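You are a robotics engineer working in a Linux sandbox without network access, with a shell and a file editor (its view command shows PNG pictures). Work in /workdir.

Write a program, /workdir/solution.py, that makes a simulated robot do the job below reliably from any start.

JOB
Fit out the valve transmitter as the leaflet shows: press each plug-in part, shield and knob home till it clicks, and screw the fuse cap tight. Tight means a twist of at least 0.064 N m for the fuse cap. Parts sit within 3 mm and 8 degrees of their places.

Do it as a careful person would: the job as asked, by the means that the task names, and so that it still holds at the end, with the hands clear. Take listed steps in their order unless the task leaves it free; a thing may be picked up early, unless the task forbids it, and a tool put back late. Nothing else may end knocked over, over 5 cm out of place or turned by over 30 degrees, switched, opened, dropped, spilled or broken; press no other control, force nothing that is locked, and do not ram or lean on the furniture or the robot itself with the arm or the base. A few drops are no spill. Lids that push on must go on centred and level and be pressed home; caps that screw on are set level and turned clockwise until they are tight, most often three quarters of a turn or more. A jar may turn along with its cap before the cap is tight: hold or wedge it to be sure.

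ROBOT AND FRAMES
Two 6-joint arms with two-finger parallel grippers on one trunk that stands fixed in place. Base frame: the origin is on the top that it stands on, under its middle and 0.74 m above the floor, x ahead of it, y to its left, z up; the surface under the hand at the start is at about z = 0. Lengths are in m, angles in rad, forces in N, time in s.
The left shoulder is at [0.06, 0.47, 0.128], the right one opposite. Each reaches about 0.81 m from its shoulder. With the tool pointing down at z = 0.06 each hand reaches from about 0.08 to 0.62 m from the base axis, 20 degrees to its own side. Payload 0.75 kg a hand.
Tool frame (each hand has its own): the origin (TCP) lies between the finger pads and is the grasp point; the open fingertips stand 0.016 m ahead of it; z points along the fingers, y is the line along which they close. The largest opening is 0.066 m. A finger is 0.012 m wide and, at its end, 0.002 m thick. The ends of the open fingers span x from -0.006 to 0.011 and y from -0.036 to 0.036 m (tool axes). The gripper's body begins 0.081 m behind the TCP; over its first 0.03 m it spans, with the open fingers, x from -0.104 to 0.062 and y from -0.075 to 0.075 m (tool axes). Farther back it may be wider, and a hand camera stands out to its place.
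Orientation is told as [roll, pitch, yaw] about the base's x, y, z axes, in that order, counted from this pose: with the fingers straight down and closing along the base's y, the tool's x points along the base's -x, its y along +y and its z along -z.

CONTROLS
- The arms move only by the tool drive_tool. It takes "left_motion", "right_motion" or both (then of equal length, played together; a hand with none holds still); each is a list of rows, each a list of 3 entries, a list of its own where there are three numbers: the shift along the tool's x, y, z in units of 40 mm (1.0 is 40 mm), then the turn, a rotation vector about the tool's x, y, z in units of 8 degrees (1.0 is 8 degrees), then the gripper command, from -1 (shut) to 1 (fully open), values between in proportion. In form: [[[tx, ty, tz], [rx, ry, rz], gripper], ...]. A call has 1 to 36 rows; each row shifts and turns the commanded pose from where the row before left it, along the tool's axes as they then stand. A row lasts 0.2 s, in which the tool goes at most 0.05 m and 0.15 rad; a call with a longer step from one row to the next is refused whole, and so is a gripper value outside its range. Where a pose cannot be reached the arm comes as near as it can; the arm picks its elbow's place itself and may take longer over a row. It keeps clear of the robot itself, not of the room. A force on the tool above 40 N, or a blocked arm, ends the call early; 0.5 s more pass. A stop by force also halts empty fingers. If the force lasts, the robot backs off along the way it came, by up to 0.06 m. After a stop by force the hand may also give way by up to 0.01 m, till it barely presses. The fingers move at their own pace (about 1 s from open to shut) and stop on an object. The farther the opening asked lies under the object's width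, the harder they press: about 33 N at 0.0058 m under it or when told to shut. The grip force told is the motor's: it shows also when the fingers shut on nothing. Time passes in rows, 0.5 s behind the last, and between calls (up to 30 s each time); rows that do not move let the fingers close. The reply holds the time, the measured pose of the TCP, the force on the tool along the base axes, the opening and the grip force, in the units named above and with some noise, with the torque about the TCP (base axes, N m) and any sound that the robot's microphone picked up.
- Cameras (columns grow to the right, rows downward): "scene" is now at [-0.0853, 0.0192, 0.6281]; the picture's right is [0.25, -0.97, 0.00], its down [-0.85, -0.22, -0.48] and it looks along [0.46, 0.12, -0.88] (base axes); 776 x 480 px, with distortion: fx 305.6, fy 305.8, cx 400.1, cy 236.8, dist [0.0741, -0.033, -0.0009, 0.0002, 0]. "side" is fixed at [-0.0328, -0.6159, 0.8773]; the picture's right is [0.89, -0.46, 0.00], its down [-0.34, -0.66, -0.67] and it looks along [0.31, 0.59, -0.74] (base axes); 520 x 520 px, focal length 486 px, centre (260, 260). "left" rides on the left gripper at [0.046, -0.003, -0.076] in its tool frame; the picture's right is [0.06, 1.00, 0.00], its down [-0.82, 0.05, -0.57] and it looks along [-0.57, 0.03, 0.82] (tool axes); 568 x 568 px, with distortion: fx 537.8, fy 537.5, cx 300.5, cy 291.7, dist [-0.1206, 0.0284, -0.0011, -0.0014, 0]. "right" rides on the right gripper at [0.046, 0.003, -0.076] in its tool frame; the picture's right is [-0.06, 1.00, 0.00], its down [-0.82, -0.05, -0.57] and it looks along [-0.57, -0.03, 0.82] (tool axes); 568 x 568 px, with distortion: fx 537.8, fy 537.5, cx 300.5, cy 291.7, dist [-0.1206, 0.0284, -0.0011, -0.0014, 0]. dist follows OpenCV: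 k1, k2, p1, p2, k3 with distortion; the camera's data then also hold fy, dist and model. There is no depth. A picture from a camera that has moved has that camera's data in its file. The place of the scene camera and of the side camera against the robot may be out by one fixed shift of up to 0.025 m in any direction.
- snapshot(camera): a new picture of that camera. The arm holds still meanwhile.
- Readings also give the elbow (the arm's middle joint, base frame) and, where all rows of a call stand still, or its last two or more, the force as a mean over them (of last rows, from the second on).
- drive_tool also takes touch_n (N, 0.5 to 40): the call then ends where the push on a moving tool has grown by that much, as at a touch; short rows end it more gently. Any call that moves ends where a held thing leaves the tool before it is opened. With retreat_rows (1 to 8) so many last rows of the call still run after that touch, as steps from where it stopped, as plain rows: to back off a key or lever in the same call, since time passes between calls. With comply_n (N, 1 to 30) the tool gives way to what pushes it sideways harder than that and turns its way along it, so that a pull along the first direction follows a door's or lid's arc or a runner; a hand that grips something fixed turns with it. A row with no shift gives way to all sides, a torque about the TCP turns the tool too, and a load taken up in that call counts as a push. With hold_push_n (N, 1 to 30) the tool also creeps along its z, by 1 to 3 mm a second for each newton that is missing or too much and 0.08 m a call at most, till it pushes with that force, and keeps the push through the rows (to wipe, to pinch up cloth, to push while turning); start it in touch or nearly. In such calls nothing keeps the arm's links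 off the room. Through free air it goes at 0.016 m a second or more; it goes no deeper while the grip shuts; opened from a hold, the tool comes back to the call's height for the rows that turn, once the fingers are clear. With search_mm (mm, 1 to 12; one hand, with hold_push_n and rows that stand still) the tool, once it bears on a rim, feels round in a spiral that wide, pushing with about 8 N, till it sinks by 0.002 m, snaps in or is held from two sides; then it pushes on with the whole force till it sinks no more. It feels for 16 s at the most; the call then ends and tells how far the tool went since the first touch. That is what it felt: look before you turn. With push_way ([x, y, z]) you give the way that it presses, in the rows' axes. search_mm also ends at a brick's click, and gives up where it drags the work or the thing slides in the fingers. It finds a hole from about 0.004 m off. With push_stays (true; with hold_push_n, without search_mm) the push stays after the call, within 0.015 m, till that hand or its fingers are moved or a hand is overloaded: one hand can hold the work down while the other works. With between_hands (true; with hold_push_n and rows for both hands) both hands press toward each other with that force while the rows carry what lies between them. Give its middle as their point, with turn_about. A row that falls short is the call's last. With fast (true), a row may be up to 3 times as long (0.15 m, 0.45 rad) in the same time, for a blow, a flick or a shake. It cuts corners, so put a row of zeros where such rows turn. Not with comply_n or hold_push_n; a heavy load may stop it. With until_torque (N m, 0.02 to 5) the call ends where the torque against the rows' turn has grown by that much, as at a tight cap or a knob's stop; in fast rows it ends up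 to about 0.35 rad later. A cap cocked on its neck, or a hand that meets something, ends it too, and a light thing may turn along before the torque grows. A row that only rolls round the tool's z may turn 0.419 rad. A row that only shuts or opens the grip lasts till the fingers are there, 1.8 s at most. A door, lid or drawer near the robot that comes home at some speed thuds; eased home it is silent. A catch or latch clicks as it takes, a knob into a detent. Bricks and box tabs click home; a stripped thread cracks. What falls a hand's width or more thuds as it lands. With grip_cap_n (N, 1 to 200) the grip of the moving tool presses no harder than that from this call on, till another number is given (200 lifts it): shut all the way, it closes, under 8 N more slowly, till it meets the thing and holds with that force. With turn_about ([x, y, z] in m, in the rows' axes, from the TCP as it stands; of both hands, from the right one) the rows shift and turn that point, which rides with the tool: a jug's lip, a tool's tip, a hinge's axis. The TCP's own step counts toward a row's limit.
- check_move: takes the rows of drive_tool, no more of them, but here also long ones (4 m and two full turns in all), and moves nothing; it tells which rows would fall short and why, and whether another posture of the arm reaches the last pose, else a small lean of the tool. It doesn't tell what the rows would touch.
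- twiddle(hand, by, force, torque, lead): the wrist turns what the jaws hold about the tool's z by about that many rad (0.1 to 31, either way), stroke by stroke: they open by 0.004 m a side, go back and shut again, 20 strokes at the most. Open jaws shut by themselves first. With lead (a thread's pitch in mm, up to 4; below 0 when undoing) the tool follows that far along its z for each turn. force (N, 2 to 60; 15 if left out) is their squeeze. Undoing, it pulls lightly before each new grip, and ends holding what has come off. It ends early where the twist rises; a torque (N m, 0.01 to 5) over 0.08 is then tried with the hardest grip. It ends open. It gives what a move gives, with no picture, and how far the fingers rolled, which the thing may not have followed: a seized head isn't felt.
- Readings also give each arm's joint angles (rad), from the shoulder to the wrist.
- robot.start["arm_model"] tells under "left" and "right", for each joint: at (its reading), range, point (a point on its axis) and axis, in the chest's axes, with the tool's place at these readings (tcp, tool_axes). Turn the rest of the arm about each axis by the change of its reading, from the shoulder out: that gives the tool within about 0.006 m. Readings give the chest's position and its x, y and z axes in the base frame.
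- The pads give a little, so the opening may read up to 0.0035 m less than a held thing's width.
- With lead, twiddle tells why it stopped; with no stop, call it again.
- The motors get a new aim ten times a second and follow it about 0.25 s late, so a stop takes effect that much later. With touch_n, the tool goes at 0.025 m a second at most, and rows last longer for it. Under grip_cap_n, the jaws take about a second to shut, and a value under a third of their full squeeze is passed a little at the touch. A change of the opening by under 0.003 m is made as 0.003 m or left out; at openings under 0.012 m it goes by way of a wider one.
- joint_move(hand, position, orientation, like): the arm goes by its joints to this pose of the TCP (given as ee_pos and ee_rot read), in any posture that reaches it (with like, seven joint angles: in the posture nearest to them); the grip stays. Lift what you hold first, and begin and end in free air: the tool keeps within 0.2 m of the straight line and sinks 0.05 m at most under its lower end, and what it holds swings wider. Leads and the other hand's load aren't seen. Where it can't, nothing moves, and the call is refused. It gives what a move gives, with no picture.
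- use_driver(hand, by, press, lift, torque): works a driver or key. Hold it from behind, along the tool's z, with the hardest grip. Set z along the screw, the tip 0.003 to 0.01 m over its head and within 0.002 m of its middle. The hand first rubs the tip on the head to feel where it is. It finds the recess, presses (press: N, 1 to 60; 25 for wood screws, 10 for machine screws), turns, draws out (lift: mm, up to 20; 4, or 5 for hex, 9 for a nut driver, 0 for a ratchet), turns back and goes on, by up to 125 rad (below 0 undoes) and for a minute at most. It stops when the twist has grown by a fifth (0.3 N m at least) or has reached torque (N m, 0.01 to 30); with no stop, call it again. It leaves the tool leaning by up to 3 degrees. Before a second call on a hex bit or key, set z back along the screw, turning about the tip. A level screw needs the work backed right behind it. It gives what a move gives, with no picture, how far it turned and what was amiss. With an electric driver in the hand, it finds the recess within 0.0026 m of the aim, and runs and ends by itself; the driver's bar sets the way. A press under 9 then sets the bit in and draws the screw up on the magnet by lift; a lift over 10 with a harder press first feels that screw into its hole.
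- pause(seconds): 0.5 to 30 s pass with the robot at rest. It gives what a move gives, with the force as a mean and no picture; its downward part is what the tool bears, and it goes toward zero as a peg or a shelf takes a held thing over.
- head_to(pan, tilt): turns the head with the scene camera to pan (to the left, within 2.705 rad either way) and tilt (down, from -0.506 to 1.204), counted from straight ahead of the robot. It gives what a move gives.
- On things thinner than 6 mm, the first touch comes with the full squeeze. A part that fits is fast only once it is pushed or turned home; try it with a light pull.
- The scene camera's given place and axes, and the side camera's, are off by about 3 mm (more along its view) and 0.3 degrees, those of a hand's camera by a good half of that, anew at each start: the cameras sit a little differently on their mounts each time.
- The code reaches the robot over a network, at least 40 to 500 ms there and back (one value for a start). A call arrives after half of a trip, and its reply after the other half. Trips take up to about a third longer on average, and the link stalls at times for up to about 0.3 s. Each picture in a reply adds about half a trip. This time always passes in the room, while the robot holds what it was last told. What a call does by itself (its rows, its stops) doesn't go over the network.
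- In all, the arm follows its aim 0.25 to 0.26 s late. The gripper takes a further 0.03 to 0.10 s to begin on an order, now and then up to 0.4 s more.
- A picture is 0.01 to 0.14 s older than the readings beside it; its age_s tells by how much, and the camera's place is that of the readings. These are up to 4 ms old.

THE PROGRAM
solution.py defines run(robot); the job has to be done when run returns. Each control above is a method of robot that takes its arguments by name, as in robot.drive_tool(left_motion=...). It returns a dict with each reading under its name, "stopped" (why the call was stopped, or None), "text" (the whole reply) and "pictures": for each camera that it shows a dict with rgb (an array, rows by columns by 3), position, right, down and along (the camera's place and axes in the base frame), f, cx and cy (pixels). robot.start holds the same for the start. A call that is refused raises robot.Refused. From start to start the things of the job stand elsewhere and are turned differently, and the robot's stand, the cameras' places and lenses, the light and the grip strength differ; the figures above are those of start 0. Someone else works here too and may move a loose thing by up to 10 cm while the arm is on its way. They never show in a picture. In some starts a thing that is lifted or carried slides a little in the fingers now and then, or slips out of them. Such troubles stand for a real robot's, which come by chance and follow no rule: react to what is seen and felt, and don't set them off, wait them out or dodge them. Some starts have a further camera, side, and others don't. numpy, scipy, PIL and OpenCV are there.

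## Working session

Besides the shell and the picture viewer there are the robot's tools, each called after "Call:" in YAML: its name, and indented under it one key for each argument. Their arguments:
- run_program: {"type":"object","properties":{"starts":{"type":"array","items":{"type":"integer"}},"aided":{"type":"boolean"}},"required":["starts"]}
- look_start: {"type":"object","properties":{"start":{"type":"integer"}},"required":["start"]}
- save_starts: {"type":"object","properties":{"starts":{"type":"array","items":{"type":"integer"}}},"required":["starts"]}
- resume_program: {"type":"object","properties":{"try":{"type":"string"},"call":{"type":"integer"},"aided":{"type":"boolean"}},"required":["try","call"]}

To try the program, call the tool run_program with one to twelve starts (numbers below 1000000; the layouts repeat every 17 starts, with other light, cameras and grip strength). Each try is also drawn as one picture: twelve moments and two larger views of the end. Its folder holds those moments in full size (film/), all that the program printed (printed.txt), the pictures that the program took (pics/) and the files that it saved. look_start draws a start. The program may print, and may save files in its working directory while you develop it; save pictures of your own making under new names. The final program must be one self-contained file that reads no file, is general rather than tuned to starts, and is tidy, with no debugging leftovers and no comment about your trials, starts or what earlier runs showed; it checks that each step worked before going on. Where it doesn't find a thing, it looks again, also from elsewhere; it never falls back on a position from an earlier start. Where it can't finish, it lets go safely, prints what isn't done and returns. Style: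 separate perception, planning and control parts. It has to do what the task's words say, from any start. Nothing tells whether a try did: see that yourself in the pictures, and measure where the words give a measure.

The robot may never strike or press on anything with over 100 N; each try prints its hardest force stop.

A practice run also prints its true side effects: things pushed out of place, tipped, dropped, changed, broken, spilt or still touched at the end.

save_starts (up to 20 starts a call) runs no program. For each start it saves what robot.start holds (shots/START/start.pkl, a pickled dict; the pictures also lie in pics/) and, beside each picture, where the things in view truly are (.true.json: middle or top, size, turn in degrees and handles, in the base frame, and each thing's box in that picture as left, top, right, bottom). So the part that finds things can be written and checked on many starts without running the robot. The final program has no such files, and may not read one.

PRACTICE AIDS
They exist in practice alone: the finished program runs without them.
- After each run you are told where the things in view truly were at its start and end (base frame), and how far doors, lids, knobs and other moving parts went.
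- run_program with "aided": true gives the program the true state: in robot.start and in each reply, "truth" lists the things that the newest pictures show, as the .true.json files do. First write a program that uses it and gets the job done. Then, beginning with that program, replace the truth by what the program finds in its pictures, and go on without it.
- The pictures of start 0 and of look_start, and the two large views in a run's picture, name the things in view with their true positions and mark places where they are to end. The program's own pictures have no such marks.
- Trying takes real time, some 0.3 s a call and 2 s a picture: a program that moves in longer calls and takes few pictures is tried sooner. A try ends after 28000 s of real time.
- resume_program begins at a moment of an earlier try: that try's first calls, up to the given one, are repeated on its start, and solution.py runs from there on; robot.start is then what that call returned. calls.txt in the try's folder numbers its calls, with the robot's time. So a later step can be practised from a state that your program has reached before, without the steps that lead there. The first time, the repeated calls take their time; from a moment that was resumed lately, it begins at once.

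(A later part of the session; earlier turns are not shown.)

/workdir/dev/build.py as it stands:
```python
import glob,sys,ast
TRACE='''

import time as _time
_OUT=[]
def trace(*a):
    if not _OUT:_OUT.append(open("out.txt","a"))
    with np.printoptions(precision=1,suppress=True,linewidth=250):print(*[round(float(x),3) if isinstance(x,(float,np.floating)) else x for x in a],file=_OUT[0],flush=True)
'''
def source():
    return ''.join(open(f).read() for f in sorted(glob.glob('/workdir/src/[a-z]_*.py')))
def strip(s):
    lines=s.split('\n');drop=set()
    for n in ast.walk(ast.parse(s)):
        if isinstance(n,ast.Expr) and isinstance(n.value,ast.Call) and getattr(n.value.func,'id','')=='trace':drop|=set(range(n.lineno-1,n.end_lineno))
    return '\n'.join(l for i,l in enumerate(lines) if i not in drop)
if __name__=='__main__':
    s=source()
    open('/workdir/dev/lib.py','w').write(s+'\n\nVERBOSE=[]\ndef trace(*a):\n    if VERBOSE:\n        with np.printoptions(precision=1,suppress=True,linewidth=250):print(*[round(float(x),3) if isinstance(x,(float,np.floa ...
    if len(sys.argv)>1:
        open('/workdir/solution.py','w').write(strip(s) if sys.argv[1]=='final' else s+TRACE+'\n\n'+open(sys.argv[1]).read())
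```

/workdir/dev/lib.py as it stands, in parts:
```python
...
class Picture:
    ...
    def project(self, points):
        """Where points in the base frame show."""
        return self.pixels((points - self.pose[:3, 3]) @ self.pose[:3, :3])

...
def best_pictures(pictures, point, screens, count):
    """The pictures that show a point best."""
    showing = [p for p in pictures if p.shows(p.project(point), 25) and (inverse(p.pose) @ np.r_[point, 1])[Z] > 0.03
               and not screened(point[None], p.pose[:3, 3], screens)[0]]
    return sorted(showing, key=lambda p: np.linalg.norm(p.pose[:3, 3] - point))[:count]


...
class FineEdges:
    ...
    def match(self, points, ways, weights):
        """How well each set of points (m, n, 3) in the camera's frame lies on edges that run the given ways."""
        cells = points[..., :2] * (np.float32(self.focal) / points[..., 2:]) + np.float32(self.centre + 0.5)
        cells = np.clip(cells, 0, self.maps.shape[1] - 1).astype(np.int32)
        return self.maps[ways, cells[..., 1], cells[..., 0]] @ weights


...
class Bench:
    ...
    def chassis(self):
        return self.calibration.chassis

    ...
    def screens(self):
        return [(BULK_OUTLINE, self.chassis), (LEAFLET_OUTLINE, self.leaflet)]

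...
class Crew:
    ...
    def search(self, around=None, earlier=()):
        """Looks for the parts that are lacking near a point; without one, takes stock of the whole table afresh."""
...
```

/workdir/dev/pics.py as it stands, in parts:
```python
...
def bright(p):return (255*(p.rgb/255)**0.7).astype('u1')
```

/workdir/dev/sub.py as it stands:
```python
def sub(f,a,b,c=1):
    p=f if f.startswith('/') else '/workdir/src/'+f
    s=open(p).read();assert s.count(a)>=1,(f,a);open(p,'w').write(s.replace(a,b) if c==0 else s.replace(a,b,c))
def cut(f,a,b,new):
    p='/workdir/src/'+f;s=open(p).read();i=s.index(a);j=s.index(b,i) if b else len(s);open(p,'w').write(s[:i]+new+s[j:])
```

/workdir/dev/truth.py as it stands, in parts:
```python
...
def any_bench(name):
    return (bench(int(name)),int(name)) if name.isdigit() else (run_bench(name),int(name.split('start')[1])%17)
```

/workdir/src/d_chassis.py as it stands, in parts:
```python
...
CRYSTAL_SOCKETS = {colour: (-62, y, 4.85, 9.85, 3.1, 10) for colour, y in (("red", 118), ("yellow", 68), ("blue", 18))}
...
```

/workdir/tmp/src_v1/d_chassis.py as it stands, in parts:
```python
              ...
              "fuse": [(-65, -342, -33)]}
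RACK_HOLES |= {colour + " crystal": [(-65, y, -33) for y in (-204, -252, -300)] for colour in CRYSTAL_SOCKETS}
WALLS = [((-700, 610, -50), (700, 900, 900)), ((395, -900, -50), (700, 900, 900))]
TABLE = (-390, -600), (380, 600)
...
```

```bash
cd /workdir; pkill -f t25.py; grep -hE "^MOVE.*crystal|TRUE|OUTCOME" runs/034_start{17,20,23}/out.txt runs/03[123]_start7/out.txt | awk '/^MOVE/{c=1; print substr($0,1,140); next} c&&/TRUE (pre|held)/{print} /OUTCOME/{if(c)print; }' | grep -B0 -A6 "^MOVE" | cut -c1-135 | grep -vE "^--" | head -120
```

```text
MOVE #768 t=1784.3 red crystal lying [ 333.8 -417.9    4.3] right tau 75 [16.   0.  15.5] -> lying [ 106.3 -148.2    4.5] cost 30.745 3
   TRUE pre #772 [-0.8  1.1  0.5] (90, -82.0) 90.069
   TRUE held #782 [-0.8  2.2 -1.6] (90, -83.0) 91.025
   TRUE held #785 [ 1.6  2.7 -0.6] (89, 120.0) 91.655
MOVE #792 t=1846.5 red crystal lying [ 116.7 -142.3    4.5] left tau 35 [16.  0. 28.] -> fitted [283.5 156.4  54. ] cost 18.851 35.0 35
   TRUE pre #795 [1.7 2.7 0.9] (90, 119.0) 89.995
   TRUE held #807 [ 1.7  2.  -0.8] (90, 119.0) 90.282
   TRUE held #809 [2.7 1.6 0.9] (1, 90.0) 1.072
   OUTCOME home [283.5 156.4  54. ]
MOVE #822 t=1913.4 yellow crystal lying [ 190.8 -170.1    4.5] right tau 100 [14.   0.  10.5] -> lying [ 337.6 -389.4    4.5] cost 41.3
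   TRUE pre #825 [0.6 2.1 0.4] (90, -97.0) 89.992
   TRUE held #835 [ 1.4  2.4 -0.8] (90, -97.0) 90.253
   TRUE held #837 [-0.1  1.6 -1.8] (90, 0.0) 89.869
MOVE #844 t=1980.3 yellow crystal lying [ 337.4 -401.3    4.5] right tau 40 [16.  0. 28.] -> racked [ 282.1 -261.6   10.5] cost 30.964 
   TRUE pre #847 [-0.2  0.6  0.3] (90, -1.0) 90.109
   TRUE held #858 [ 0.4 -7.9  4.1] (89, -3.0) 77.259
   TRUE held #860 [3.6 1.7 9.3] (11, -89.0) 0.532
   OUTCOME home [ 282.1 -261.6   10.5]
MOVE #867 t=2032.0 yellow crystal racked [ 282.1 -261.6   22.5] right tau -25 [-0. -1. 33.] -> fitted [283.7 106.4  54. ] cost 12.193 2
   TRUE pre #870 [-0.8  5.3 -5.4] (49, -90.0) 2.228
   TRUE pre #132 [1.  3.1 0.4] (90, -10.0) 89.855
   TRUE held #142 [ 0.8  2.8 -0.1] (90, -11.0) 91.047
   TRUE held #144 [ 3.3  4.6 -0.6] (1, -9.0) 0.559
   OUTCOME home [ 401.1 -127.3   57. ]
   TRUE pre #160 [2.7 1.6 1.5] (90, -19.0) 90.03
MOVE #213 t=556.5 red crystal lying [504.  -20.1   4.4] left tau -115 [-17.    0.    5.5] -> lying [175.7  39.6   4.5] cost 47.595 35.0
   TRUE pre #216 [2.4 4.3 0.6] (90, 18.0) 89.99
   TRUE held #227 [ 2.4  4.1 -0.4] (90, 18.0) 89.147
   TRUE held #229 [ 2.8  3.  -1. ] (91, 1.0) 89.689
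   TRUE pre #239 [0.4 2.8 0.1] (90, -30.0) 89.918
   TRUE held #249 [ 0.4  3.  -0.8] (90, -30.0) 89.208
   TRUE held #251 [ 2.1  3.9 -0.7] (0, 57.0) 0.242
MOVE #850 t=1799.8 red crystal lying [176.1  27.6   4.5] right tau -60 [-14.   0.  28.] -> racked [ 279.3 -312.8   10.5] cost 32.645 35
   TRUE pre #854 [1.9 2.5 0.4] (90, 0.0) 90.013
   TRUE held #865 [2.2 1.8 0.1] (90, 1.0) 90.418
   TRUE held #868 [ 4.2  2.3 -0.2] (0, -150.0) 0.242
   OUTCOME home [ 279.3 -312.8   10.5]
MOVE #875 t=1865.9 red crystal racked [ 279.3 -312.8   22.5] right tau 20 [ 0.  5. 33.] -> fitted [284.  105.2  54. ] cost 12.232 25.0 
   TRUE pre #878 [ 3.5  2.5 -1.5] (0, -150.0) 0.812
   TRUE held #888 [ 4.7  3.2 -1.7] (1, -150.0) 2.098
   TRUE held #890 [ 1.4  2.8 -0.9] (2, 90.0) 3.064
   OUTCOME home [284.  105.2  54. ]
MOVE #907 t=1927.3 yellow crystal lying [ 503.6 -140.8    4.8] right tau 40 [16.  0. 28.] -> racked [ 279.3 -312.8   10.5] cost 33.686 
   TRUE pre #909 [2.2 3.4 0.1] (90, -31.0) 90.698
   TRUE held #920 [ 2.7  2.3 -0.8] (90, -32.0) 91.975
   TRUE held #922 [3.3 3.  0.4] (2, -120.0) 0.138
   OUTCOME home [ 279.3 -312.8   10.5]
MOVE #929 t=1982.7 yellow crystal racked [ 279.3 -312.8   22.5] right tau -10 [ 0.   1.  35.5] -> fitted [283.8  55.2  54. ] cost 11.61
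   TRUE pre #932 [ 3.8  3.1 -1.4] (0, -120.0) 0.672
   TRUE held #942 [ 3.8  2.9 -0.6] (1, -120.0) 1.178
   TRUE held #944 [ 2.   2.3 -0.5] (2, -90.0) 0.229
   OUTCOME home [283.8  55.2  54. ]
MOVE #958 t=2032.5 blue crystal lying [ 394.3 -408.     5. ] right tau 40 [16.  0. 28.] -> racked [ 279.3 -312.8   10.5] cost 30.037 35
   TRUE pre #961 [ 4.2  1.8 -0.1] (90, -7.0) 90.028
   TRUE held #972 [ 3.8  2.3 -0.5] (90, -6.0) 90.221
   TRUE held #974 [ 4.   2.9 -0.9] (1, -135.0) 0.165
   OUTCOME home [ 279.3 -312.8   10.5]
MOVE #981 t=2094.3 blue crystal racked [ 279.3 -312.8   22.5] right tau 5 [ 0.   3.  35.5] -> fitted [283.6   5.2  54. ] cost 11.393 25
   TRUE pre #984 [ 3.8  2.6 -1.2] (0, -135.0) 2.495
   TRUE held #995 [ 3.5  2.9 -1.2] (1, -135.0) 0.496
   TRUE held #997 [ 2.8  3.  -0.8] (1, 90.0) 0.192
   OUTCOME home [283.6   5.2  54. ]
   OUTCOME home [281.4 -62.8  55.6]
   OUTCOME home [ 281.1 -124.8   55.6]
MOVE #766 t=1607.5 red crystal lying [ 296.8 -374.1    4.5] right tau -60 [-14.   0.  28.] -> racked [ 236.3 -211.    10.5] cost 32.804
   TRUE pre #770 [-4.8 -1.   0.6] (90, -141.0) 90.052
   TRUE held #780 [-3.9 -1.  -0.1] (90, -142.0) 89.858
   TRUE held #782 [-1.8 -0.9 -0.4] (1, -89.0) 0.31
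   OUTCOME home [ 236.3 -211.    10.5]
MOVE #789 t=1665.4 red crystal racked [ 236.3 -211.    22.5] right tau -30 [-0. -2. 33.] -> fitted [237. 159.  54.] cost 13.414 25.0 25
   TRUE pre #792 [-2.8 -0.2 -1.3] (0, -89.0) 0.836
   TRUE held #803 [-2.8 -0.8 -1.1] (1, -90.0) 0.813
   TRUE held #805 [-0.9 -1.  -0.2] (0, -90.0) 0.187
   OUTCOME blocked [237. 159.  54.]
   TRUE held #818 [-0.9 -0.8 -1.4] (1, -90.0) 0.186
   TRUE held #820 [-1.  -0.8 -0.6] (1, -90.0) 0.28
MOVE #831 t=1736.1 yellow crystal lying [ 175.5 -185.6    4.4] right tau 90 [13.  0. 13.] -> lying [ 372.2 -346.1    4.5] cost 42.282 3
   TRUE pre #834 [-2.9 -1.   0.4] (90, -27.0) 89.823
   TRUE held #844 [-2.5  0.3 -2.1] (90, -27.0) 90.374
   TRUE held #846 [-4.2 -1.2 -1.8] (90, 0.0) 89.857
MOVE #853 t=1784.8 yellow crystal lying [ 372.8 -357.7    4.5] right tau 40 [16.  0. 28.] -> racked [ 236.6 -259.    10.5] cost 31.276 
   TRUE pre #856 [-3.9 -3.6  0.2] (90, 0.0) 90.1
   TRUE held #867 [-4.2 -3.2 -0.5] (90, 0.0) 90.918
   TRUE held #869 [-3.1 -0.9  0.2] (1, -90.0) 0.287
   OUTCOME home [ 236.6 -259.    10.5]
MOVE #876 t=1832.2 yellow crystal racked [ 236.6 -259.    22.5] right tau -25 [-0. -1. 33.] -> fitted [237.3 109.   54. ] cost 12.548 2
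   TRUE pre #879 [-3.1 -1.4 -1.3] (0, -90.0) 0.752
   TRUE held #889 [-3.2 -0.6 -0.4] (1, -90.0) 1.773
   TRUE held #891 [-2.2  0.  -0.8] (1, -90.0) 0.231
   OUTCOME home [237.3 109.   54. ]
MOVE #910 t=1892.1 blue crystal lying [ 176.2 -374.7    4.8] right tau -60 [-14.   0.  28.] -> racked [ 236.6 -259.    10.5] cost 30.96
   TRUE pre #912 [-4.  -0.2  0.3] (90, 167.0) 90.034
   TRUE held #922 [-3.8  0.2 -0. ] (90, 166.0) 89.763
   TRUE held #924 [-2.6 -2.1 -0.2] (0, -120.0) 0.135
   OUTCOME home [ 236.6 -259.    10.5]
MOVE #931 t=1945.8 blue crystal racked [ 236.6 -259.    22.5] right tau -10 [ 0.   1.  35.5] -> fitted [237.6  59.   54. ] cost 12.045 
   TRUE pre #934 [-3.7 -1.2 -1.6] (0, -120.0) 0.457
   TRUE held #944 [-3.2 -0.5 -1. ] (1, -121.0) 1.242
   TRUE held #946 [-2.1 -0.8 -1.4] (1, -90.0) 0.089
   OUTCOME home [237.6  59.   54. ]
   OUTCOME home [236.   -9.   55.6]
   OUTCOME home [236.4 -71.   55.6]
MOVE #555 t=None red crystal lying [ 378.6 -357.4    4.5] right tau 65 [17.   0.   0.5] -> lying [ 104.8 -114.2    4.5] cost 40.858 27.
MOVE #587 t=1239.2 red crystal lying [ 395.6 -509.6    4.5] right tau 40 [16.  0. 28.] -> racked [ 280.  -308.4   10.5] cost 28.5 35.0 
   OUTCOME home [ 280.  -308.4   10.5]
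MOVE #610 t=1284.9 red crystal racked [ 280.  -308.4   22.5] right tau -25 [-0. -1. 33.] -> fitted [283.5 109.6  54. ] cost 12.294 25.0
   OUTCOME silent [283.5 109.6  54. ]
MOVE #658 t=1369.7 red crystal racked [283.5 109.6  66. ] right tau -25 [-0. -1. 33.] -> racked [ 280.1 -260.4   10.5] cost 25.949 25.0
   OUTCOME home [ 280.1 -260.4   10.5]
MOVE #682 t=1432.8 red crystal racked [ 280.1 -260.4   22.5] right tau -25 [-0. -1. 33.] -> fitted [283.5 109.6  54. ] cost 12.259 25.0
   OUTCOME silent [283.5 109.6  54. ]
MOVE #730 t=1513.1 red crystal racked [283.5 109.6  66. ] right tau -25 [-0. -1. 33.] -> racked [ 280.1 -260.4   10.5] cost 25.949 25.0
MOVE #555 t=None red crystal lying [ 378.6 -357.4    4.5] right tau 65 [17.   0.   0.5] -> lying [ 104.8 -114.2    4.5] cost 40.858 27.
   TRUE pre #559 [ 2.6 -1.8  0.7] (90, -50.0) 90.004
   TRUE held #573 [ 2.1 -1.6 -0.5] (91, -50.0) 91.959
   TRUE held #575 [ 3.5 -1.8 -0.1] (89, 120.0) 90.721
MOVE #583 t=1223.9 red crystal lying [ 114.6 -107.8    4.5] left tau 35 [16.  0. 28.] -> fitted [283.5 109.6  54. ] cost 18.782 35.0 35
   TRUE pre #586 [ 3.8 -2.3  0.9] (90, 120.0) 90.001
   TRUE held #598 [ 3.9 -2.1 -0.1] (90, 119.0) 90.576
   TRUE held #600 [ 2.3 -2.  -0.1] (1, 90.0) 0.308
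```

```bash
cd /workdir; python - <<'E'
import sys;sys.path.insert(0,'dev')
from sub import *
sub('d_chassis.py','''WALLS = ''','''RACK_HOLES |= {colour + " crystal": [(-65, y, -33) for y in (-204, -252, -300)] for colour in CRYSTAL_SOCKETS}\nWALLS = ''')
E
python dev/build.py dev/job.py
grep -HE "slipped|lost its load|thud|keeps sliding" runs/02[3-9]*/out.txt runs/03*/out.txt | cut -c1-150; for r in runs/02[3-9]*/ runs/034*/; do echo $r $(grep -c ^MOVE $r/out.txt) $(grep -c ADAPT $r/out.txt); done
export OMP_NUM_THREADS=1 OPENBLAS_NUM_THREADS=1; cd dev; (timeout 1500 python t25.py 0 1 2 3 4 5 6 7 8 > ../tmp/s1.txt 2>&1 &) ; (timeout 1500 python t25.py 9 10 11 12 13 14 15 16 > ../tmp/s2.txt 2>&1 &)
```

```text
runs/023_start7/out.txt:TROUBLE the output valve has slipped out of the fingers
runs/024_start2/out.txt:TROUBLE the shield has slipped out of the fingers
runs/024_start7/out.txt:TROUBLE the output valve has slipped out of the fingers
runs/023_start1/ 12 20
runs/023_start7/ 11 12
runs/024_start2/ 18 14
runs/024_start7/ 29 2
runs/025_start2/ 1 0
runs/026_start2/ 1 0
runs/027_start7/ 16 0
runs/028_start7/ 19 0
runs/029_start7/ 5 0
runs/034_start17/ 22 3
runs/034_start20/ 28 0
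runs/034_start21/ 14 0
runs/034_start23/ 26 3
```

```bash
cd /workdir; cat src/c_outline.py src/f_vision.py
```

```text
# ======================================================================
# Outlines: the edges that a thing shows to a camera (built in mm)
# ======================================================================

def shares(count):
    return (np.arange(count) + 1) / (count + 1)


class Outline:
    """Sample points on sharp edges, round flanks and bevels, and the bodies that hide them."""

    def __init__(self):
        self.edges = np.zeros((0, 6))
        self.flanks = np.zeros((0, 5))
        self.bevels = np.zeros((0, 13))
        self.tubes = np.zeros((0, 6))
        self.boxes = np.zeros((0, 2, 3))

    def circle(self, x, y, z, radius, count=24):
        angle = (np.arange(count) + 0.5) * 2 * np.pi / count
        c, s, zero = np.cos(angle), np.sin(angle), np.zeros(count)
        self.edges = np.r_[self.edges, np.c_[np.c_[x + radius * c, y + radius * s, z + zero] * MM, -s, c, zero]]

    def line(self, start, end, count):
        run = np.subtract(end, start)
        points = (start + shares(count)[:, None] * run) * MM
        self.edges = np.r_[self.edges, np.c_[points, np.tile(unit(run), (count, 1))]]

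    def rectangle(self, x, y, z, half_x, half_y, spacing=4):
        for sign in (-1, 1):
            self.line((x - half_x, y + sign * half_y, z), (x + half_x, y + sign * half_y, z), int(2 * half_x / spacing))
            self.line((x + sign * half_x, y - half_y, z), (x + sign * half_x, y + half_y, z), int(2 * half_y / spacing))

    def flank(self, x, y, lower, upper, count):
        """The side of a cone between two (radius, height) pairs."""
        (r0, z0), (r1, z1) = lower, upper
        rows = [np.r_[np.array([x, y, z0 + t * (z1 - z0), r0 + t * (r1 - r0)]) * MM, (r1 - r0) / (z1 - z0)]
                for t in shares(count)]
        self.flanks = np.r_[self.flanks, rows]

    def tube(self, x, y, bottom, top, inner, outer):
        self.tubes = np.r_[self.tubes, [np.array([x, y, bottom, top, inner, outer]) * MM]]

    def box(self, low, high):
        self.boxes = np.r_[self.boxes, [np.array([low, high]) * MM]]

    def block(self, low, high, radius, spacing):
        """A box with rounded edges."""
        low, high, axes, rows = np.array(low, float), np.array(high, float), np.eye(3), []
        self.box(low + 0.3 * radius, high - 0.3 * radius)
        for k, a, b in itertools.product(range(3), (-1, 1), (-1, 1)):
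            first, second = a * axes[(k + 1) % 3], b * axes[(k + 2) % 3]
            for t in shares(int((high[k] - low[k]) / spacing)):
                point = (low + high) / 2 + (first + second) * ((high - low) / 2 - radius)
                point[k] = low[k] + t * (high[k] - low[k])
                rows.append(np.r_[point * MM, axes[k], first, second, radius * MM])
        self.bevels = np.r_[self.bevels, rows]

    def seen_from(self, eye):
        """Points and directions of the edges that are in sight from a place in the thing's frame."""
        points, directions = [self.edges[:, :3]], [self.edges[:, 3:]]
        x, y, z, radius, slope = self.flanks.T
        grazing = (radius + slope * (eye[Z] - z)) / (np.hypot(eye[X] - x, eye[Y] - y) + 1e-9)
        for sign in (-1, 1):
            angle = np.arctan2(eye[Y] - y, eye[X] - x) + sign * np.arccos(np.clip(grazing, -1, 1))
            c, s, shows = np.cos(angle), np.sin(angle), np.abs(grazing) < 1
            points.append(np.c_[x + radius * c, y + radius * s, z][shows])
            directions.append(np.c_[slope * c, slope * s, np.ones(len(c))][shows])
        centre, along, first, second, radius = np.split(self.bevels, [3, 6, 9, 12], axis=1)
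        normal = unit(np.cross(along, eye - centre))
        normal *= np.sign((normal * (first + second)).sum(1))[:, None]
        shows = ((normal * first).sum(1) > 0) & ((normal * second).sum(1) > 0)
        points = np.concatenate(points + [(centre + radius * normal)[shows]])
        directions = np.concatenate(directions + [along[shows]])
        shows = ~self.hides(points, eye)
        return points[shows], directions[shows]

    def hides(self, points, eye, slack=0.15 * MM):
        """Which points lie behind this thing; a negative slack counts near misses too."""
        ray = eye - points
        ray[np.abs(ray) < 1e-9] = 1e-9
        hidden = np.zeros(len(points), bool)
        if len(self.tubes):
            x, y, bottom, top, inner, outer = self.tubes.T
            px, py, pz = points[:, :1] - x, points[:, 1:2] - y, points[:, 2:]
            dx, dy, dz = ray[:, :1], ray[:, 1:2], ray[:, 2:]
            a, b = (bottom + slack - pz) / dz, (top - slack - pz) / dz
            enter, leave = np.maximum(np.minimum(a, b), 0), np.minimum(np.maximum(a, b), 1)
            nearest = np.clip(-(px * dx + py * dy) / (dx * dx + dy * dy), enter, leave)
            least, at_entry, at_exit = (np.hypot(px + t * dx, py + t * dy) for t in (nearest, enter, leave))
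            in_wall = (least < outer - slack) & (np.maximum(at_entry, at_exit) > inner + slack)
            hidden |= ((leave > enter) & in_wall).any(1)
        if len(self.boxes):
            a = (self.boxes[:, 0] + slack - points[:, None]) / ray[:, None]
            b = (self.boxes[:, 1] - slack - points[:, None]) / ray[:, None]
            hidden |= (np.maximum(np.minimum(a, b).max(2), 0) < np.minimum(np.maximum(a, b).min(2), 1)).any(1)
        return hidden


# ======================================================================
# Perception: pictures, and fitting outlines to them
# ======================================================================

def camera_pose(data):
    axes = np.array([data["right"], data["down"], data["along"]]).T
    return make_pose(Rotation.from_matrix(axes).as_matrix(), data["position"])


class Picture:
    """One picture with its lens; `pose` is the best estimate of where the camera was."""

    def __init__(self, data, side=None, read_q=None, opening=None):
        self.side, self.read_q, self.opening = side, read_q, opening
        self.rgb = np.asarray(data["rgb"])
        self.pose = camera_pose(data)
        self.lens = np.array([[data["f"], 0, data["cx"]], [0, data.get("fy", data["f"]), data["cy"]], [0, 0, 1]])
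        self.distortion = np.array(data.get("dist", np.zeros(5)), float)
        self.size = np.array(self.rgb.shape[1::-1])
        self.blocked = np.zeros(self.rgb.shape[:2], bool)
        self.table = np.zeros(3)
        self._tones = None

    @property
    def tones(self):
        """The colours on a scale on which noise is alike in light and shade."""
        if self._tones is None:
            self._tones = cv2.GaussianBlur(16 * np.sqrt(self.rgb.astype(np.float32) + 6), (0, 0), 0.8)
        return self._tones

    def pixels(self, points):
        """Where points in the camera's frame show."""
        depth = np.maximum(points[..., Z], 1e-3)
        x, y = np.clip(points[..., X] / depth, -1.7, 1.7), np.clip(points[..., Y] / depth, -1.7, 1.7)
        k1, k2, p1, p2, k3 = self.distortion
        r = x * x + y * y
        gain = 1 + r * (k1 + r * (k2 + r * k3))
        bent = np.stack([x * gain + 2 * p1 * x * y + p2 * (r + 2 * x * x),
                         y * gain + 2 * p2 * x * y + p1 * (r + 2 * y * y)], -1)
        return bent * np.diag(self.lens)[:2] + self.lens[:2, 2]

    def project(self, points):
        """Where points in the base frame show."""
        return self.pixels((points - self.pose[:3, 3]) @ self.pose[:3, :3])

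    def sharpness(self, pose):
        """Pixels to the millimetre on a thing, within the range over which edge searches scale with it."""
        return np.clip(self.lens[0, 0] * MM / np.linalg.norm(pose[:3, 3] - self.pose[:3, 3]) / 1.6, 1, 2)

    def shows(self, pixels, border=3):
        """Which pixels are in the picture and not behind the fingers."""
        inside = ((pixels > border) & (pixels < self.size - 1 - border)).all(-1)
        index = np.clip(pixels, 0, self.size - 1).astype(int)
        return inside & ~self.blocked[index[..., 1], index[..., 0]]

    def block_fingers(self, mount, margin=1.2 * MM):
        mask = np.zeros(self.blocked.shape, np.uint8)
        for sign, pair in itertools.product((-1, 1), zip(FINGER, FINGER[1:])):
            corners = np.array([(x, sign * (self.opening / 2 + y), z + margin) for z, least, most, thickness in pair
                                for x in (least - margin, most + margin) for y in (-margin / 2, thickness + margin)])
            seen = move_points(inverse(mount), corners)
            straight = seen[:, :2] / np.maximum(seen[:, 2:], 0.004)
            rim = cv2.convexHull(straight.astype(np.float32))[:, 0]
            rim = np.clip(np.linspace(rim, np.roll(rim, -1, 0), 8, axis=1).reshape(-1, 2), -0.8, 0.8)
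            cv2.fillPoly(mask, [self.pixels(np.c_[rim, np.ones(len(rim))]).round().astype(np.int32)], 1)
        self.blocked = mask > 0


def screened(points, eye, screens, margin=0.5 * MM):
    """Which points are hidden from the eye by the screens, which are (outline, pose) pairs."""
    hidden = np.zeros(len(points), bool)
    for outline, pose in screens:
        into = inverse(pose)
        hidden |= outline.hides(move_points(into, points), into[:3, :3] @ eye + into[:3, 3], -margin)
    return hidden


def edge_samples(picture, outline, pose, screens=()):
    """The visible edge points of a thing: in its own frame, as pixels, and their direction there."""
    eye = inverse(pose) @ picture.pose[:, 3]
    points, directions = outline.seen_from(eye[:3])
    world = move_points(pose, points)
    pixels = picture.project(world)
    shows = picture.shows(pixels) & ((world - picture.pose[:3, 3]) @ picture.pose[:3, Z] > 0.02)
    shows[shows] = ~screened(world[shows], picture.pose[:3, 3], screens)
    ahead = picture.project(move_points(pose, points[shows] + 1e-4 * directions[shows]))
    return points[shows], pixels[shows], unit(ahead - pixels[shows])


def sample_image(image, pixels):
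    pixels = pixels.astype(np.float32)
    return cv2.remap(image, pixels[..., 0], pixels[..., 1], cv2.INTER_LINEAR, borderMode=cv2.BORDER_REPLICATE)


class EdgeMatch:
    """The edges in a picture that lie near those of an outline, and how they pull on its pose."""

    def __init__(self, picture, outline, pose, width, screens=()):
        points, pixels, tangents = edge_samples(picture, outline, pose, screens)
        self.width, self.count = width, len(points)
        if not self.count:
            return
        normals = np.c_[-tangents[:, 1], tangents[:, 0]]
        reach = int(3 * width + 2)
        across = pixels[:, None] + np.arange(-reach - 1, reach + 2)[:, None] * normals[:, None]
        profile = sum(sample_image(picture.tones, across + k * tangents[:, None]) for k in (-1.5, 0, 1.5)) / 3
        slope = np.linalg.norm(profile[:, 2:] - profile[:, :-2], axis=2) / 3.46
        before, here, after = slope[:, :-2], slope[:, 1:-1], slope[:, 2:]
        peak = (here > before) & (here >= after) & (here > 1)
        nudge = 0.5 * (before - after) / np.minimum(before - 2 * here + after, -1e-6)
        self.offsets = np.arange(-reach + 1, reach) + np.where(peak, nudge, 0)
        self.strengths = np.where(peak, here / (here + 4), 0)
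        view = inverse(picture.pose) @ pose
        seen = move_points(view, points)
        pull = np.c_[normals, -(normals * seen[:, :2]).sum(1) / seen[:, Z]] * picture.lens[0, 0] / seen[:, 2:]
        pull = pull @ view[:3, :3]
        self.jacobian = np.c_[pull, np.cross(points, pull)]

    def equations(self, change):
        """Information matrix and vector for a change of pose, and the share of edges that then agree."""
        misses = self.offsets - (self.jacobian @ change)[:, None]
        votes = self.strengths * np.exp(-0.5 * (misses / self.width) ** 2)
        total = votes.sum(1)
        trust = total / (total + 0.08)
        weighted = self.jacobian.T * trust / (2 * self.width) ** 2
        return weighted @ self.jacobian, weighted @ ((votes * self.offsets).sum(1) / (total + 1e-9)), trust.mean()


@dataclass
class Fit:
    pose: np.ndarray
    agreement: float
    count: int
    information: np.ndarray


def fit_outline(picture, outline, guess, spread, widths=(3, 2, 1.5, 1, 0.8), screens=()):
    """Fits a thing's pose to one picture; spread is how far the guess may be off, in the thing's frame."""
    prior = np.diag(np.asarray(spread, float) ** -2)
    pose = guess
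    for width in widths:
        match = EdgeMatch(picture, outline, pose, width, screens)
        if match.count < 8:
            return Fit(guess, 0.0, 0, np.zeros((6, 6)))
        drift, change = to_vector(inverse(guess) @ pose), np.zeros(6)
        for _ in range(5):
            matrix, vector, agreement = match.equations(change)
            change = np.linalg.solve(matrix + prior, vector - prior @ drift)
        pose = pose @ from_vector(change)
    return Fit(pose, agreement, match.count, matrix)


def oriented_edges(tones):
    """For each of eight directions, how much edge runs that way at each pixel."""
    gx, gy = cv2.Sobel(tones, -1, 1, 0) / 8, cv2.Sobel(tones, -1, 0, 1) / 8
    xx, xy, yy = (gx * gx).sum(2), (gx * gy).sum(2), (gy * gy).sum(2)
    maps = []
    for angle in np.arange(8) * np.pi / 8:
        c, s = np.float32(np.cos(angle)), np.float32(np.sin(angle))
        across = np.maximum(c * c * yy - 2 * c * s * xy + s * s * xx, 0)
        edge = np.maximum(np.sqrt(across) - 1.5 * np.sqrt(np.maximum(xx + yy - across, 0)), 0)
        maps.append(cv2.GaussianBlur(edge / (edge + 8), (0, 0), 0.8))
    return np.array(maps)


def edge_maps(picture, scale):
    """The oriented edges of the shrunk picture."""
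    tones = cv2.resize(picture.tones, None, fx=1 / scale, fy=1 / scale, interpolation=cv2.INTER_AREA)
    blocked = cv2.resize(picture.blocked.astype(np.uint8), tones.shape[1::-1]) > 0
    return np.where(blocked, np.float32(0.15), oriented_edges(tones))


def direction_bins(tangents):
    return np.round(np.arctan2(tangents[..., 1], tangents[..., 0]) / np.pi * 8).astype(int) % 8


def search_outline(picture, outline, guesses, reach):
    """Slides the outline over the picture, up to reach pixels from each guess; gives the best pose."""
    half = reach // 2
    maps = np.pad(edge_maps(picture, 2), ((0, 0), (half, half), (half, half)), constant_values=0.15)
    best = (-1, None)
    for guess in guesses:
        points, pixels, tangents = edge_samples(picture, outline, guess)
        if len(points) < 20:
            continue
        cells = np.round(pixels / 2 - 0.25).astype(int)
        score = sum(maps[k, y:y + 2 * half + 1, x:x + 2 * half + 1]
                    for (x, y), k in zip(cells, direction_bins(tangents))) / len(points)
        if score.max() > best[0]:
            slide = 2 * (np.array(np.unravel_index(score.argmax(), score.shape))[::-1] - half)
            best = (score.max(), (guess, points, pixels + slide))
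    if best[1] is None:
        return guesses[0]
    guess, points, pixels = best[1]
    seen = move_points(inverse(picture.pose) @ guess, points)
    _, turn, move = cv2.solvePnP(seen, pixels, picture.lens, picture.distortion, np.zeros(3), np.zeros(3), True)
    return picture.pose @ from_vector(np.r_[move.ravel(), turn.ravel()]) @ inverse(picture.pose) @ guess
```

```bash
cd /workdir; cat > dev/errs.py <<'E'
import sys,re,glob,numpy as np
for r in sys.argv[1:]:
  for f in sorted(glob.glob('/workdir/runs/%s*/out.txt'%r)):
    L=[];kind='';sl=''
    for l in open(f):
        if l.startswith('MOVE'):kind=' '.join(l.split('[')[0].split()[3:])
        if l.strip().startswith('slide'):sl=l.split('down')[0].strip()
        m=re.match(r'\s+TRUE (\w+) #(\d+) \[(.*?)\] \((\w+), (.*?)\) (.*)',l)
        if m:L.append((m[1],int(m[2]),np.array(m[3].split(),float),float(m[4]) if m[4]!='None' else np.nan,float(m[6]),kind,sl))
    if not L:continue
    med=np.median([x[2] for x in L],0);print(f.split('/')[-2],len(L),med)
    for t,n,e,tt,te,k,sl in L:
        big=t=='held' and re.search(r'slide (-?[\d.]+) \[(.*?)\]',sl);big=big and (abs(float(big[1]))>2 or np.abs(np.array(big[2].split(),float)).max()>1.2)
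        if abs(tt-te)>3 or np.linalg.norm(e-med)>4 or big:print('   ',t,n,k,(e-med).round(1),tt,te,sl if t=='held' else '')
E
python dev/errs.py 034 028
```

```text
034_start17 85 [ 1.7  1.4 -0.4]
    held 184 output valve lying [ 0.7  0.2 -0.8] 6.0 4.188 slide 4.5 [2. 2.] 0.222 0.04 0.222
    held 464 shield lying [-0.3 -0.5 -0.8] 0.0 1.593 slide -1.5 [1.5 0. ] 0.489 -0.095 0.492
    held 809 red crystal lying [1.  0.2 1.3] 1.0 1.072 slide 1.5 [-0.5  2. ] 0.333 0.292 0.343
    held 858 yellow crystal lying [-1.3 -9.3  4.5] 89.0 77.259 slide -12.0 [-6. 10.] 0.257 0.08 0.257
    held 860 yellow crystal lying [1.9 0.3 9.7] 11.0 0.532 slide 0.0 [0. 0.] 0.335 0.335 0.34
    pre 870 yellow crystal racked [-2.5  3.9 -5. ] 49.0 2.228 
034_start20 96 [ 2.6  2.7 -0.5]
    held 369 small valve lying [-2.7 -0.3  3.6] 1.0 0.223 slide 0.0 [-0.5  0.5] 0.138 0.133 0.138
    held 467 shield lying [ 0.9  0.9 -1.3] 2.0 0.608 slide 0.0 [ 1.5 -0.5] 0.359 -0.068 0.359
    held 659 relay lying [-3.7 -1.8 -0.4] 90.0 91.544 slide 1.5 [0. 0.] 0.325 0.291 0.325
    held 888 red crystal racked [ 2.1  0.5 -1.2] 1.0 2.098 slide -3.0 [0. 0.] 0.354 0.307 0.355
    held 890 red crystal racked [-1.2  0.1 -0.4] 2.0 3.064 slide 3.0 [0. 0.] 0.192 0.039 0.199
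    held 942 yellow crystal racked [ 1.2  0.2 -0.1] 1.0 1.178 slide -3.0 [0. 0.] 0.37 0.316 0.37
    held 995 blue crystal racked [ 0.9  0.2 -0.7] 1.0 0.496 slide -3.0 [ 0.  -0.5] 0.343 0.232 0.343
034_start21 45 [-1.1  0.2 -0.6]
034_start23 97 [-2.5 -1.4 -0.5]
    held 243 cooler standing [ 0.1 -0.1 -0.9] 0.0 2.911 slide -3.0 [0. 0.] 0.279 0.25 0.279
    held 455 shield lying [ 0.4 -0.5  0.1] 3.0 1.465 slide 1.5 [-3.   4.5] 0.32 0.244 0.324
    held 552 relay lying [ 4.   0.4 -1. ] 90.0 89.857 slide 0.0 [0. 0.] 0.606 0.606 0.606
    held 554 relay lying [ 3.9 -1.8 -1.3] 90.0 89.958 slide 0.0 [0. 0.] 0.54 0.54 0.54
    pre 564 relay lying [ 4.9 -2.1  0. ] 90.0 90.14 
    ref 573 relay lying [ 4.3 -1.5 -0.6] 90.0 91.015 
    held 575 relay lying [ 4.4 -1.7 -0.8] 90.0 90.982 slide 0.0 [0. 0.] 0.425 0.425 0.431
    held 578 relay lying [-1.1  0.2  5.4] 1.0 1.116 slide -1.5 [-1.5  5. ] 0.311 0.25 0.311
    held 580 relay lying [-0.2 -0.2  6.1] 0.0 0.164 slide 0.0 [0. 0.] 0.528 0.528 0.528
    held 611 fuse standing [ 0.9 -1.5  1.1] 1.0 1.65 slide -1.5 [-0.5  1.5] 0.435 0.392 0.435
    held 818 red crystal racked [ 1.6  0.6 -0.9] 1.0 0.186 slide 0.0 [1.5 1. ] 0.254 0.16 0.26
```

```bash
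cd /workdir; sleep 500; cat tmp/s1.txt tmp/s2.txt
```

```text
0 26 176s coi:l-95>lyin(21) smaval:r-110>lyin(22) smaval:r-85(17) shi:r-75(18) shi:r80(16) redcry:r75>lyin(31) redcry:l35(19) yelcry:r100>lyin(41) yelcry:r40>rack(31) blucry:r120>lyin(43) blucry:r-60>rack(30)
1 27 139s outval:l-100>lyin(23) shi:r120>lyin(22) shi:r70>lyin(26) rel:l-100>lyin(27) redcry:r-60>rack(31) yelcry:r-60>rack(31) blucry:r100>lyin(41) blucry:r-60>rack(30)
2 25 113s outval:l-80(17) smaval:r105>lyin(22) smaval:r-110>lyin(22) redcry:r-60>rack(33) yelcry:r-60>rack(32) blucry:r-95>lyin(41) blucry:r-60>rack(30)
3 25 99s *redcry:l-120>lyin(52) outval:r-65(16) shi:r-105>lyin(21) rel:l110>lyin(26) redcry:r40>rack(32) yelcry:r40>rack(34) blucry:r40>rack(30)
9 26 139s coi:l100>lyin(23) smaval:r-85(17) shi:r-70(21) shi:r-115>lyin(24) rel:l-130>lyin(28) redcry:r100>lyin(43) redcry:r40>rack(32) yelcry:r-60>rack(32) blucry:r40>rack(31)
10 26 85s *smaval:r75>lyin(31) outval:l110>lyin(21) smaval:r120>lyin(21) shi:r115>lyin(21) rel:l45(16) redcry:r-60>rack(32) yelcry:r40>rack(30) blucry:r-60>rack(30)
11 24 74s smaval:r-100>lyin(22) rel:l90>lyin(23) redcry:r-60>rack(31) yelcry:r40>rack(30) blucry:r-60>rack(30)
12 24 102s rel:l-95>lyin(25) redcry:r-60>rack(33) yelcry:r-60>rack(31) blucry:r-95>lyin(44) blucry:r-60>rack(30)
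13 25 98s outval:l-80(16) smaval:r115>lyin(22) smaval:r-95>lyin(25) redcry:r40>rack(31) yelcry:r95>lyin(41) yelcry:r-60>rack(30) blucry:r40>rack(31)
```

```bash
cd /workdir; cat > dev/crop.py <<'E'
from truth import *
import pics
# crop.py NAME x y [half]  best pictures of a point
name=sys.argv[1];pt=np.array([float(sys.argv[2])*1e-3,float(sys.argv[3])*1e-3,0.01]);h=int(sys.argv[4]) if len(sys.argv)>4 else 120
(b,P),s=any_bench(name);ims=[]
for p in best_pictures(P,pt,b.screens(),3):
    u=p.project(pt);im=cv2.getRectSubPix(pics.bright(p),(2*h,2*h),tuple(map(float,u)));ims.append(cv2.resize(im,(400,400)))
cv2.imwrite('/workdir/tmp/crop_%s.png'%name,np.hstack(ims+[np.zeros((400,400,3),'u1')]*(3-len(ims)))[...,::-1]);print(name,b.chassis[:3,3])
E
cd dev; export OMP_NUM_THREADS=1; python crop.py 034_start21 279 -334; python crop.py 5 18 345; python crop.py 14 177 433; python -c "
import cv2,numpy as np
cv2.imwrite('../tmp/a.png',np.vstack([cv2.imread('../tmp/crop_%s.png'%n) for n in ('034_start21','5','14')]))"; cat ../tmp/s1.txt ../tmp/s2.txt | tail -n +5 | cut -c1-250
```

```text
9 26 139s coi:l100>lyin(23) smaval:r-85(17) shi:r-70(21) shi:r-115>lyin(24) rel:l-130>lyin(28) redcry:r100>lyin(43) redcry:r40>rack(32) yelcry:r-60>rack(32) blucry:r40>rack(31)
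10 26 85s *smaval:r75>lyin(31) outval:l110>lyin(21) smaval:r120>lyin(21) shi:r115>lyin(21) rel:l45(16) redcry:r-60>rack(32) yelcry:r40>rack(30) blucry:r-60>rack(30)
11 24 74s smaval:r-100>lyin(22) rel:l90>lyin(23) redcry:r-60>rack(31) yelcry:r40>rack(30) blucry:r-60>rack(30)
12 24 102s rel:l-95>lyin(25) redcry:r-60>rack(33) yelcry:r-60>rack(31) blucry:r-95>lyin(44) blucry:r-60>rack(30)
13 25 98s outval:l-80(16) smaval:r115>lyin(22) smaval:r-95>lyin(25) redcry:r40>rack(31) yelcry:r95>lyin(41) yelcry:r-60>rack(30) blucry:r40>rack(31)Traceback (most recent call last):
  File "/workdir/dev/crop.py", line 4, in <module>
    name=sys.argv[1];pt=np.array([float(sys.argv[2])*1e-3,float(sys.argv[3])*1e-3,0.01]);h=int(sys.argv[4]) if len(sys.argv)>4 else 120
         ^^^
NameError: name 'sys' is not defined. Did you forget to import 'sys'?
Traceback (most recent call last):
  File "/workdir/dev/crop.py", line 4, in <module>
    name=sys.argv[1];pt=np.array([float(sys.argv[2])*1e-3,float(sys.argv[3])*1e-3,0.01]);h=int(sys.argv[4]) if len(sys.argv)>4 else 120
         ^^^
NameError: name 'sys' is not defined. Did you forget to import 'sys'?
Traceback (most recent call last):
  File "/workdir/dev/crop.py", line 4, in <module>
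    name=sys.argv[1];pt=np.array([float(sys.argv[2])*1e-3,float(sys.argv[3])*1e-3,0.01]);h=int(sys.argv[4]) if len(sys.argv)>4 else 120
         ^^^
NameError: name 'sys' is not defined. Did you forget to import 'sys'?
[ WARN:0@0.025] global loadsave.cpp:275 findDecoder imread_('../tmp/crop_034_start21.png'): can't open/read file: check file path/integrity
[ WARN:0@0.025] global loadsave.cpp:275 findDecoder imread_('../tmp/crop_5.png'): can't open/read file: check file path/integrity
[ WARN:0@0.025] global loadsave.cpp:275 findDecoder imread_('../tmp/crop_14.png'): can't open/read file: check file path/integrity
Traceback (most recent call last):
  File "<string>", line 3, in <module>
    cv2.imwrite('../tmp/a.png',np.vstack([cv2.imread('../tmp/crop_%s.png'%n) for n in ('034_start21','5','14')]))
    ~~~~~~~~~~~^^^^^^^^^^^^^^^^^^^^^^^^^^^^^^^^^^^^^^^^^^^^^^^^^^^^^^^^^^^^^^^^^^^^^^^^^^^^^^^^^^^^^^^^^^^^^^^^^^
cv2.error: OpenCV(4.12.0) :-1: error: (-5:Bad argument) in function 'imwrite'
> Overload resolution failed:
>  - img data type = object is not supported
>  - Expected Ptr<cv::UMat> for argument 'img'
```

View /workdir/tmp/a.png

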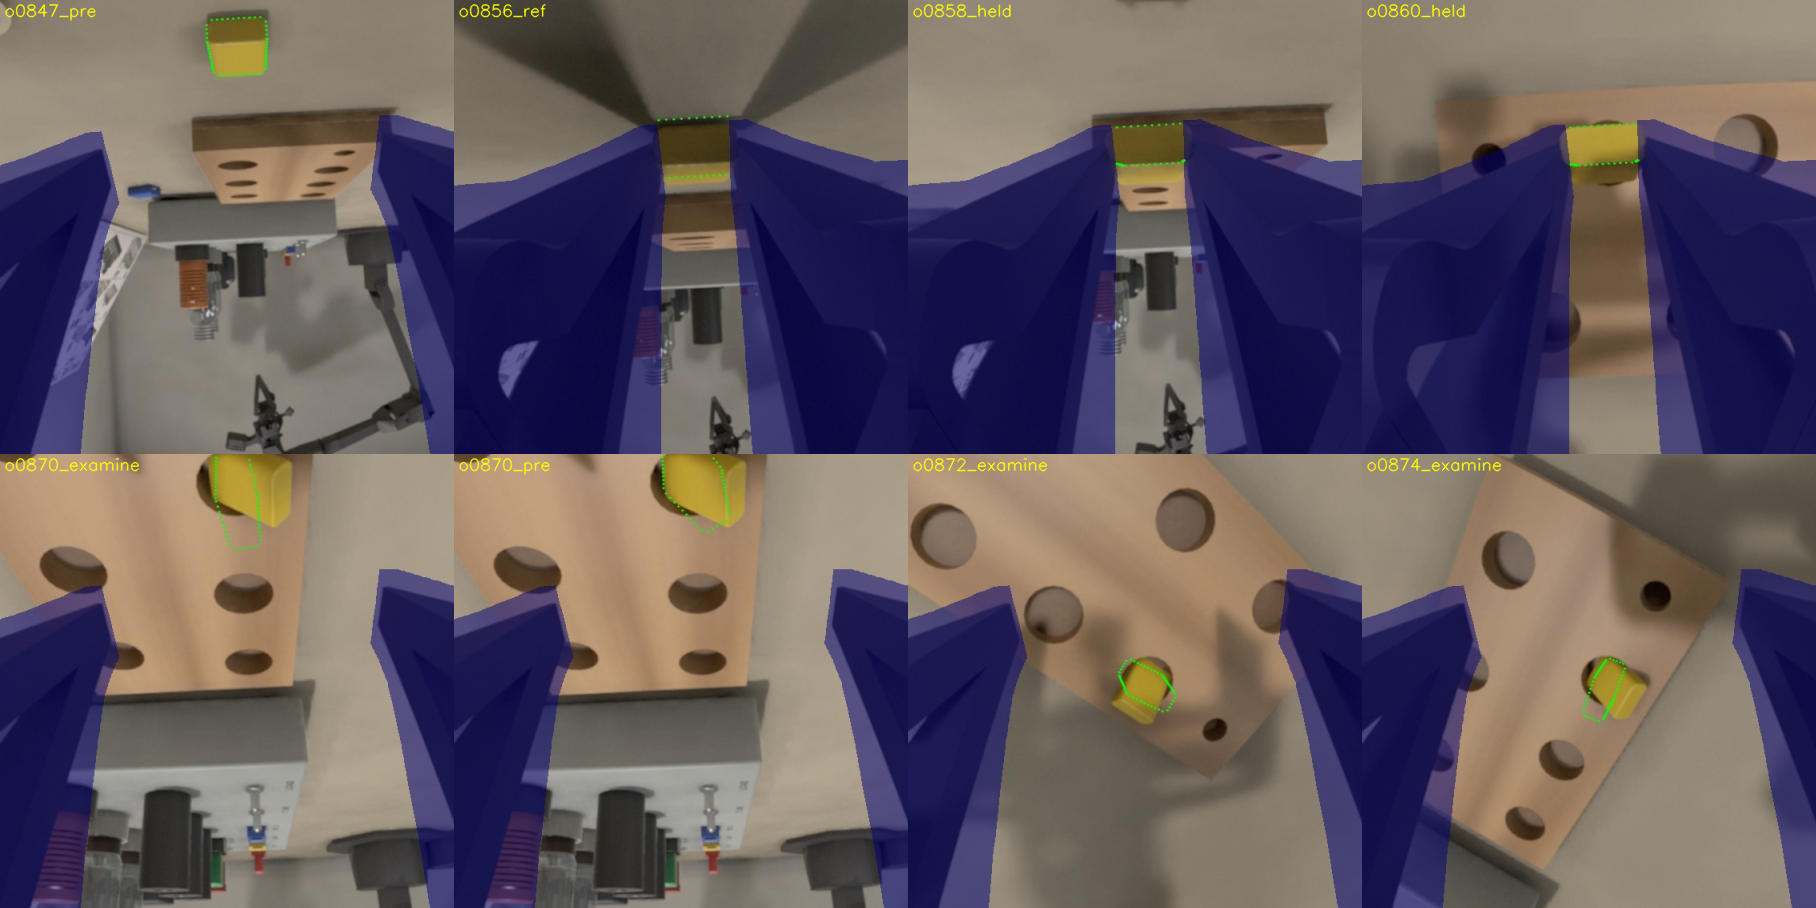

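```bash
cd /workdir/dev; sed -i 's/^import pics/import pics,sys/' crop.py; export OMP_NUM_THREADS=1; python crop.py 034_start21 279 -334; python crop.py 5 18 345; python crop.py 14 177 433; python -c "
import cv2,numpy as np
cv2.imwrite('../tmp/a.png',np.vstack([cv2.imread('../tmp/crop_%s.png'%n) for n in ('034_start21','5','14')]))"; tail -n +5 ../tmp/s1.txt| cut -c1-250; tail -n +6 ../tmp/s2.txt | cut -c1-250; ps aux | grep t25 | head -3; free -m
```

```text
034_start21 [0.29854809 0.04002437 0.051     ]
5 [0.29612848 0.03938833 0.051     ]
14 [0.29633288 0.03926589 0.051     ]
agent     7661  0.0  0.0   7696  3244 ?        S    07:31   0:00 timeout 1500 python t25.py 0 1 2 3 4 5 6 7 8
agent     7663  0.0  0.0   7696  3256 ?        S    07:31   0:00 timeout 1500 python t25.py 9 10 11 12 13 14 15 16
               total        used        free      shared  buff/cache   available
Mem:            3984         635        2858          13         725        3348
Swap:              0           0           0
```

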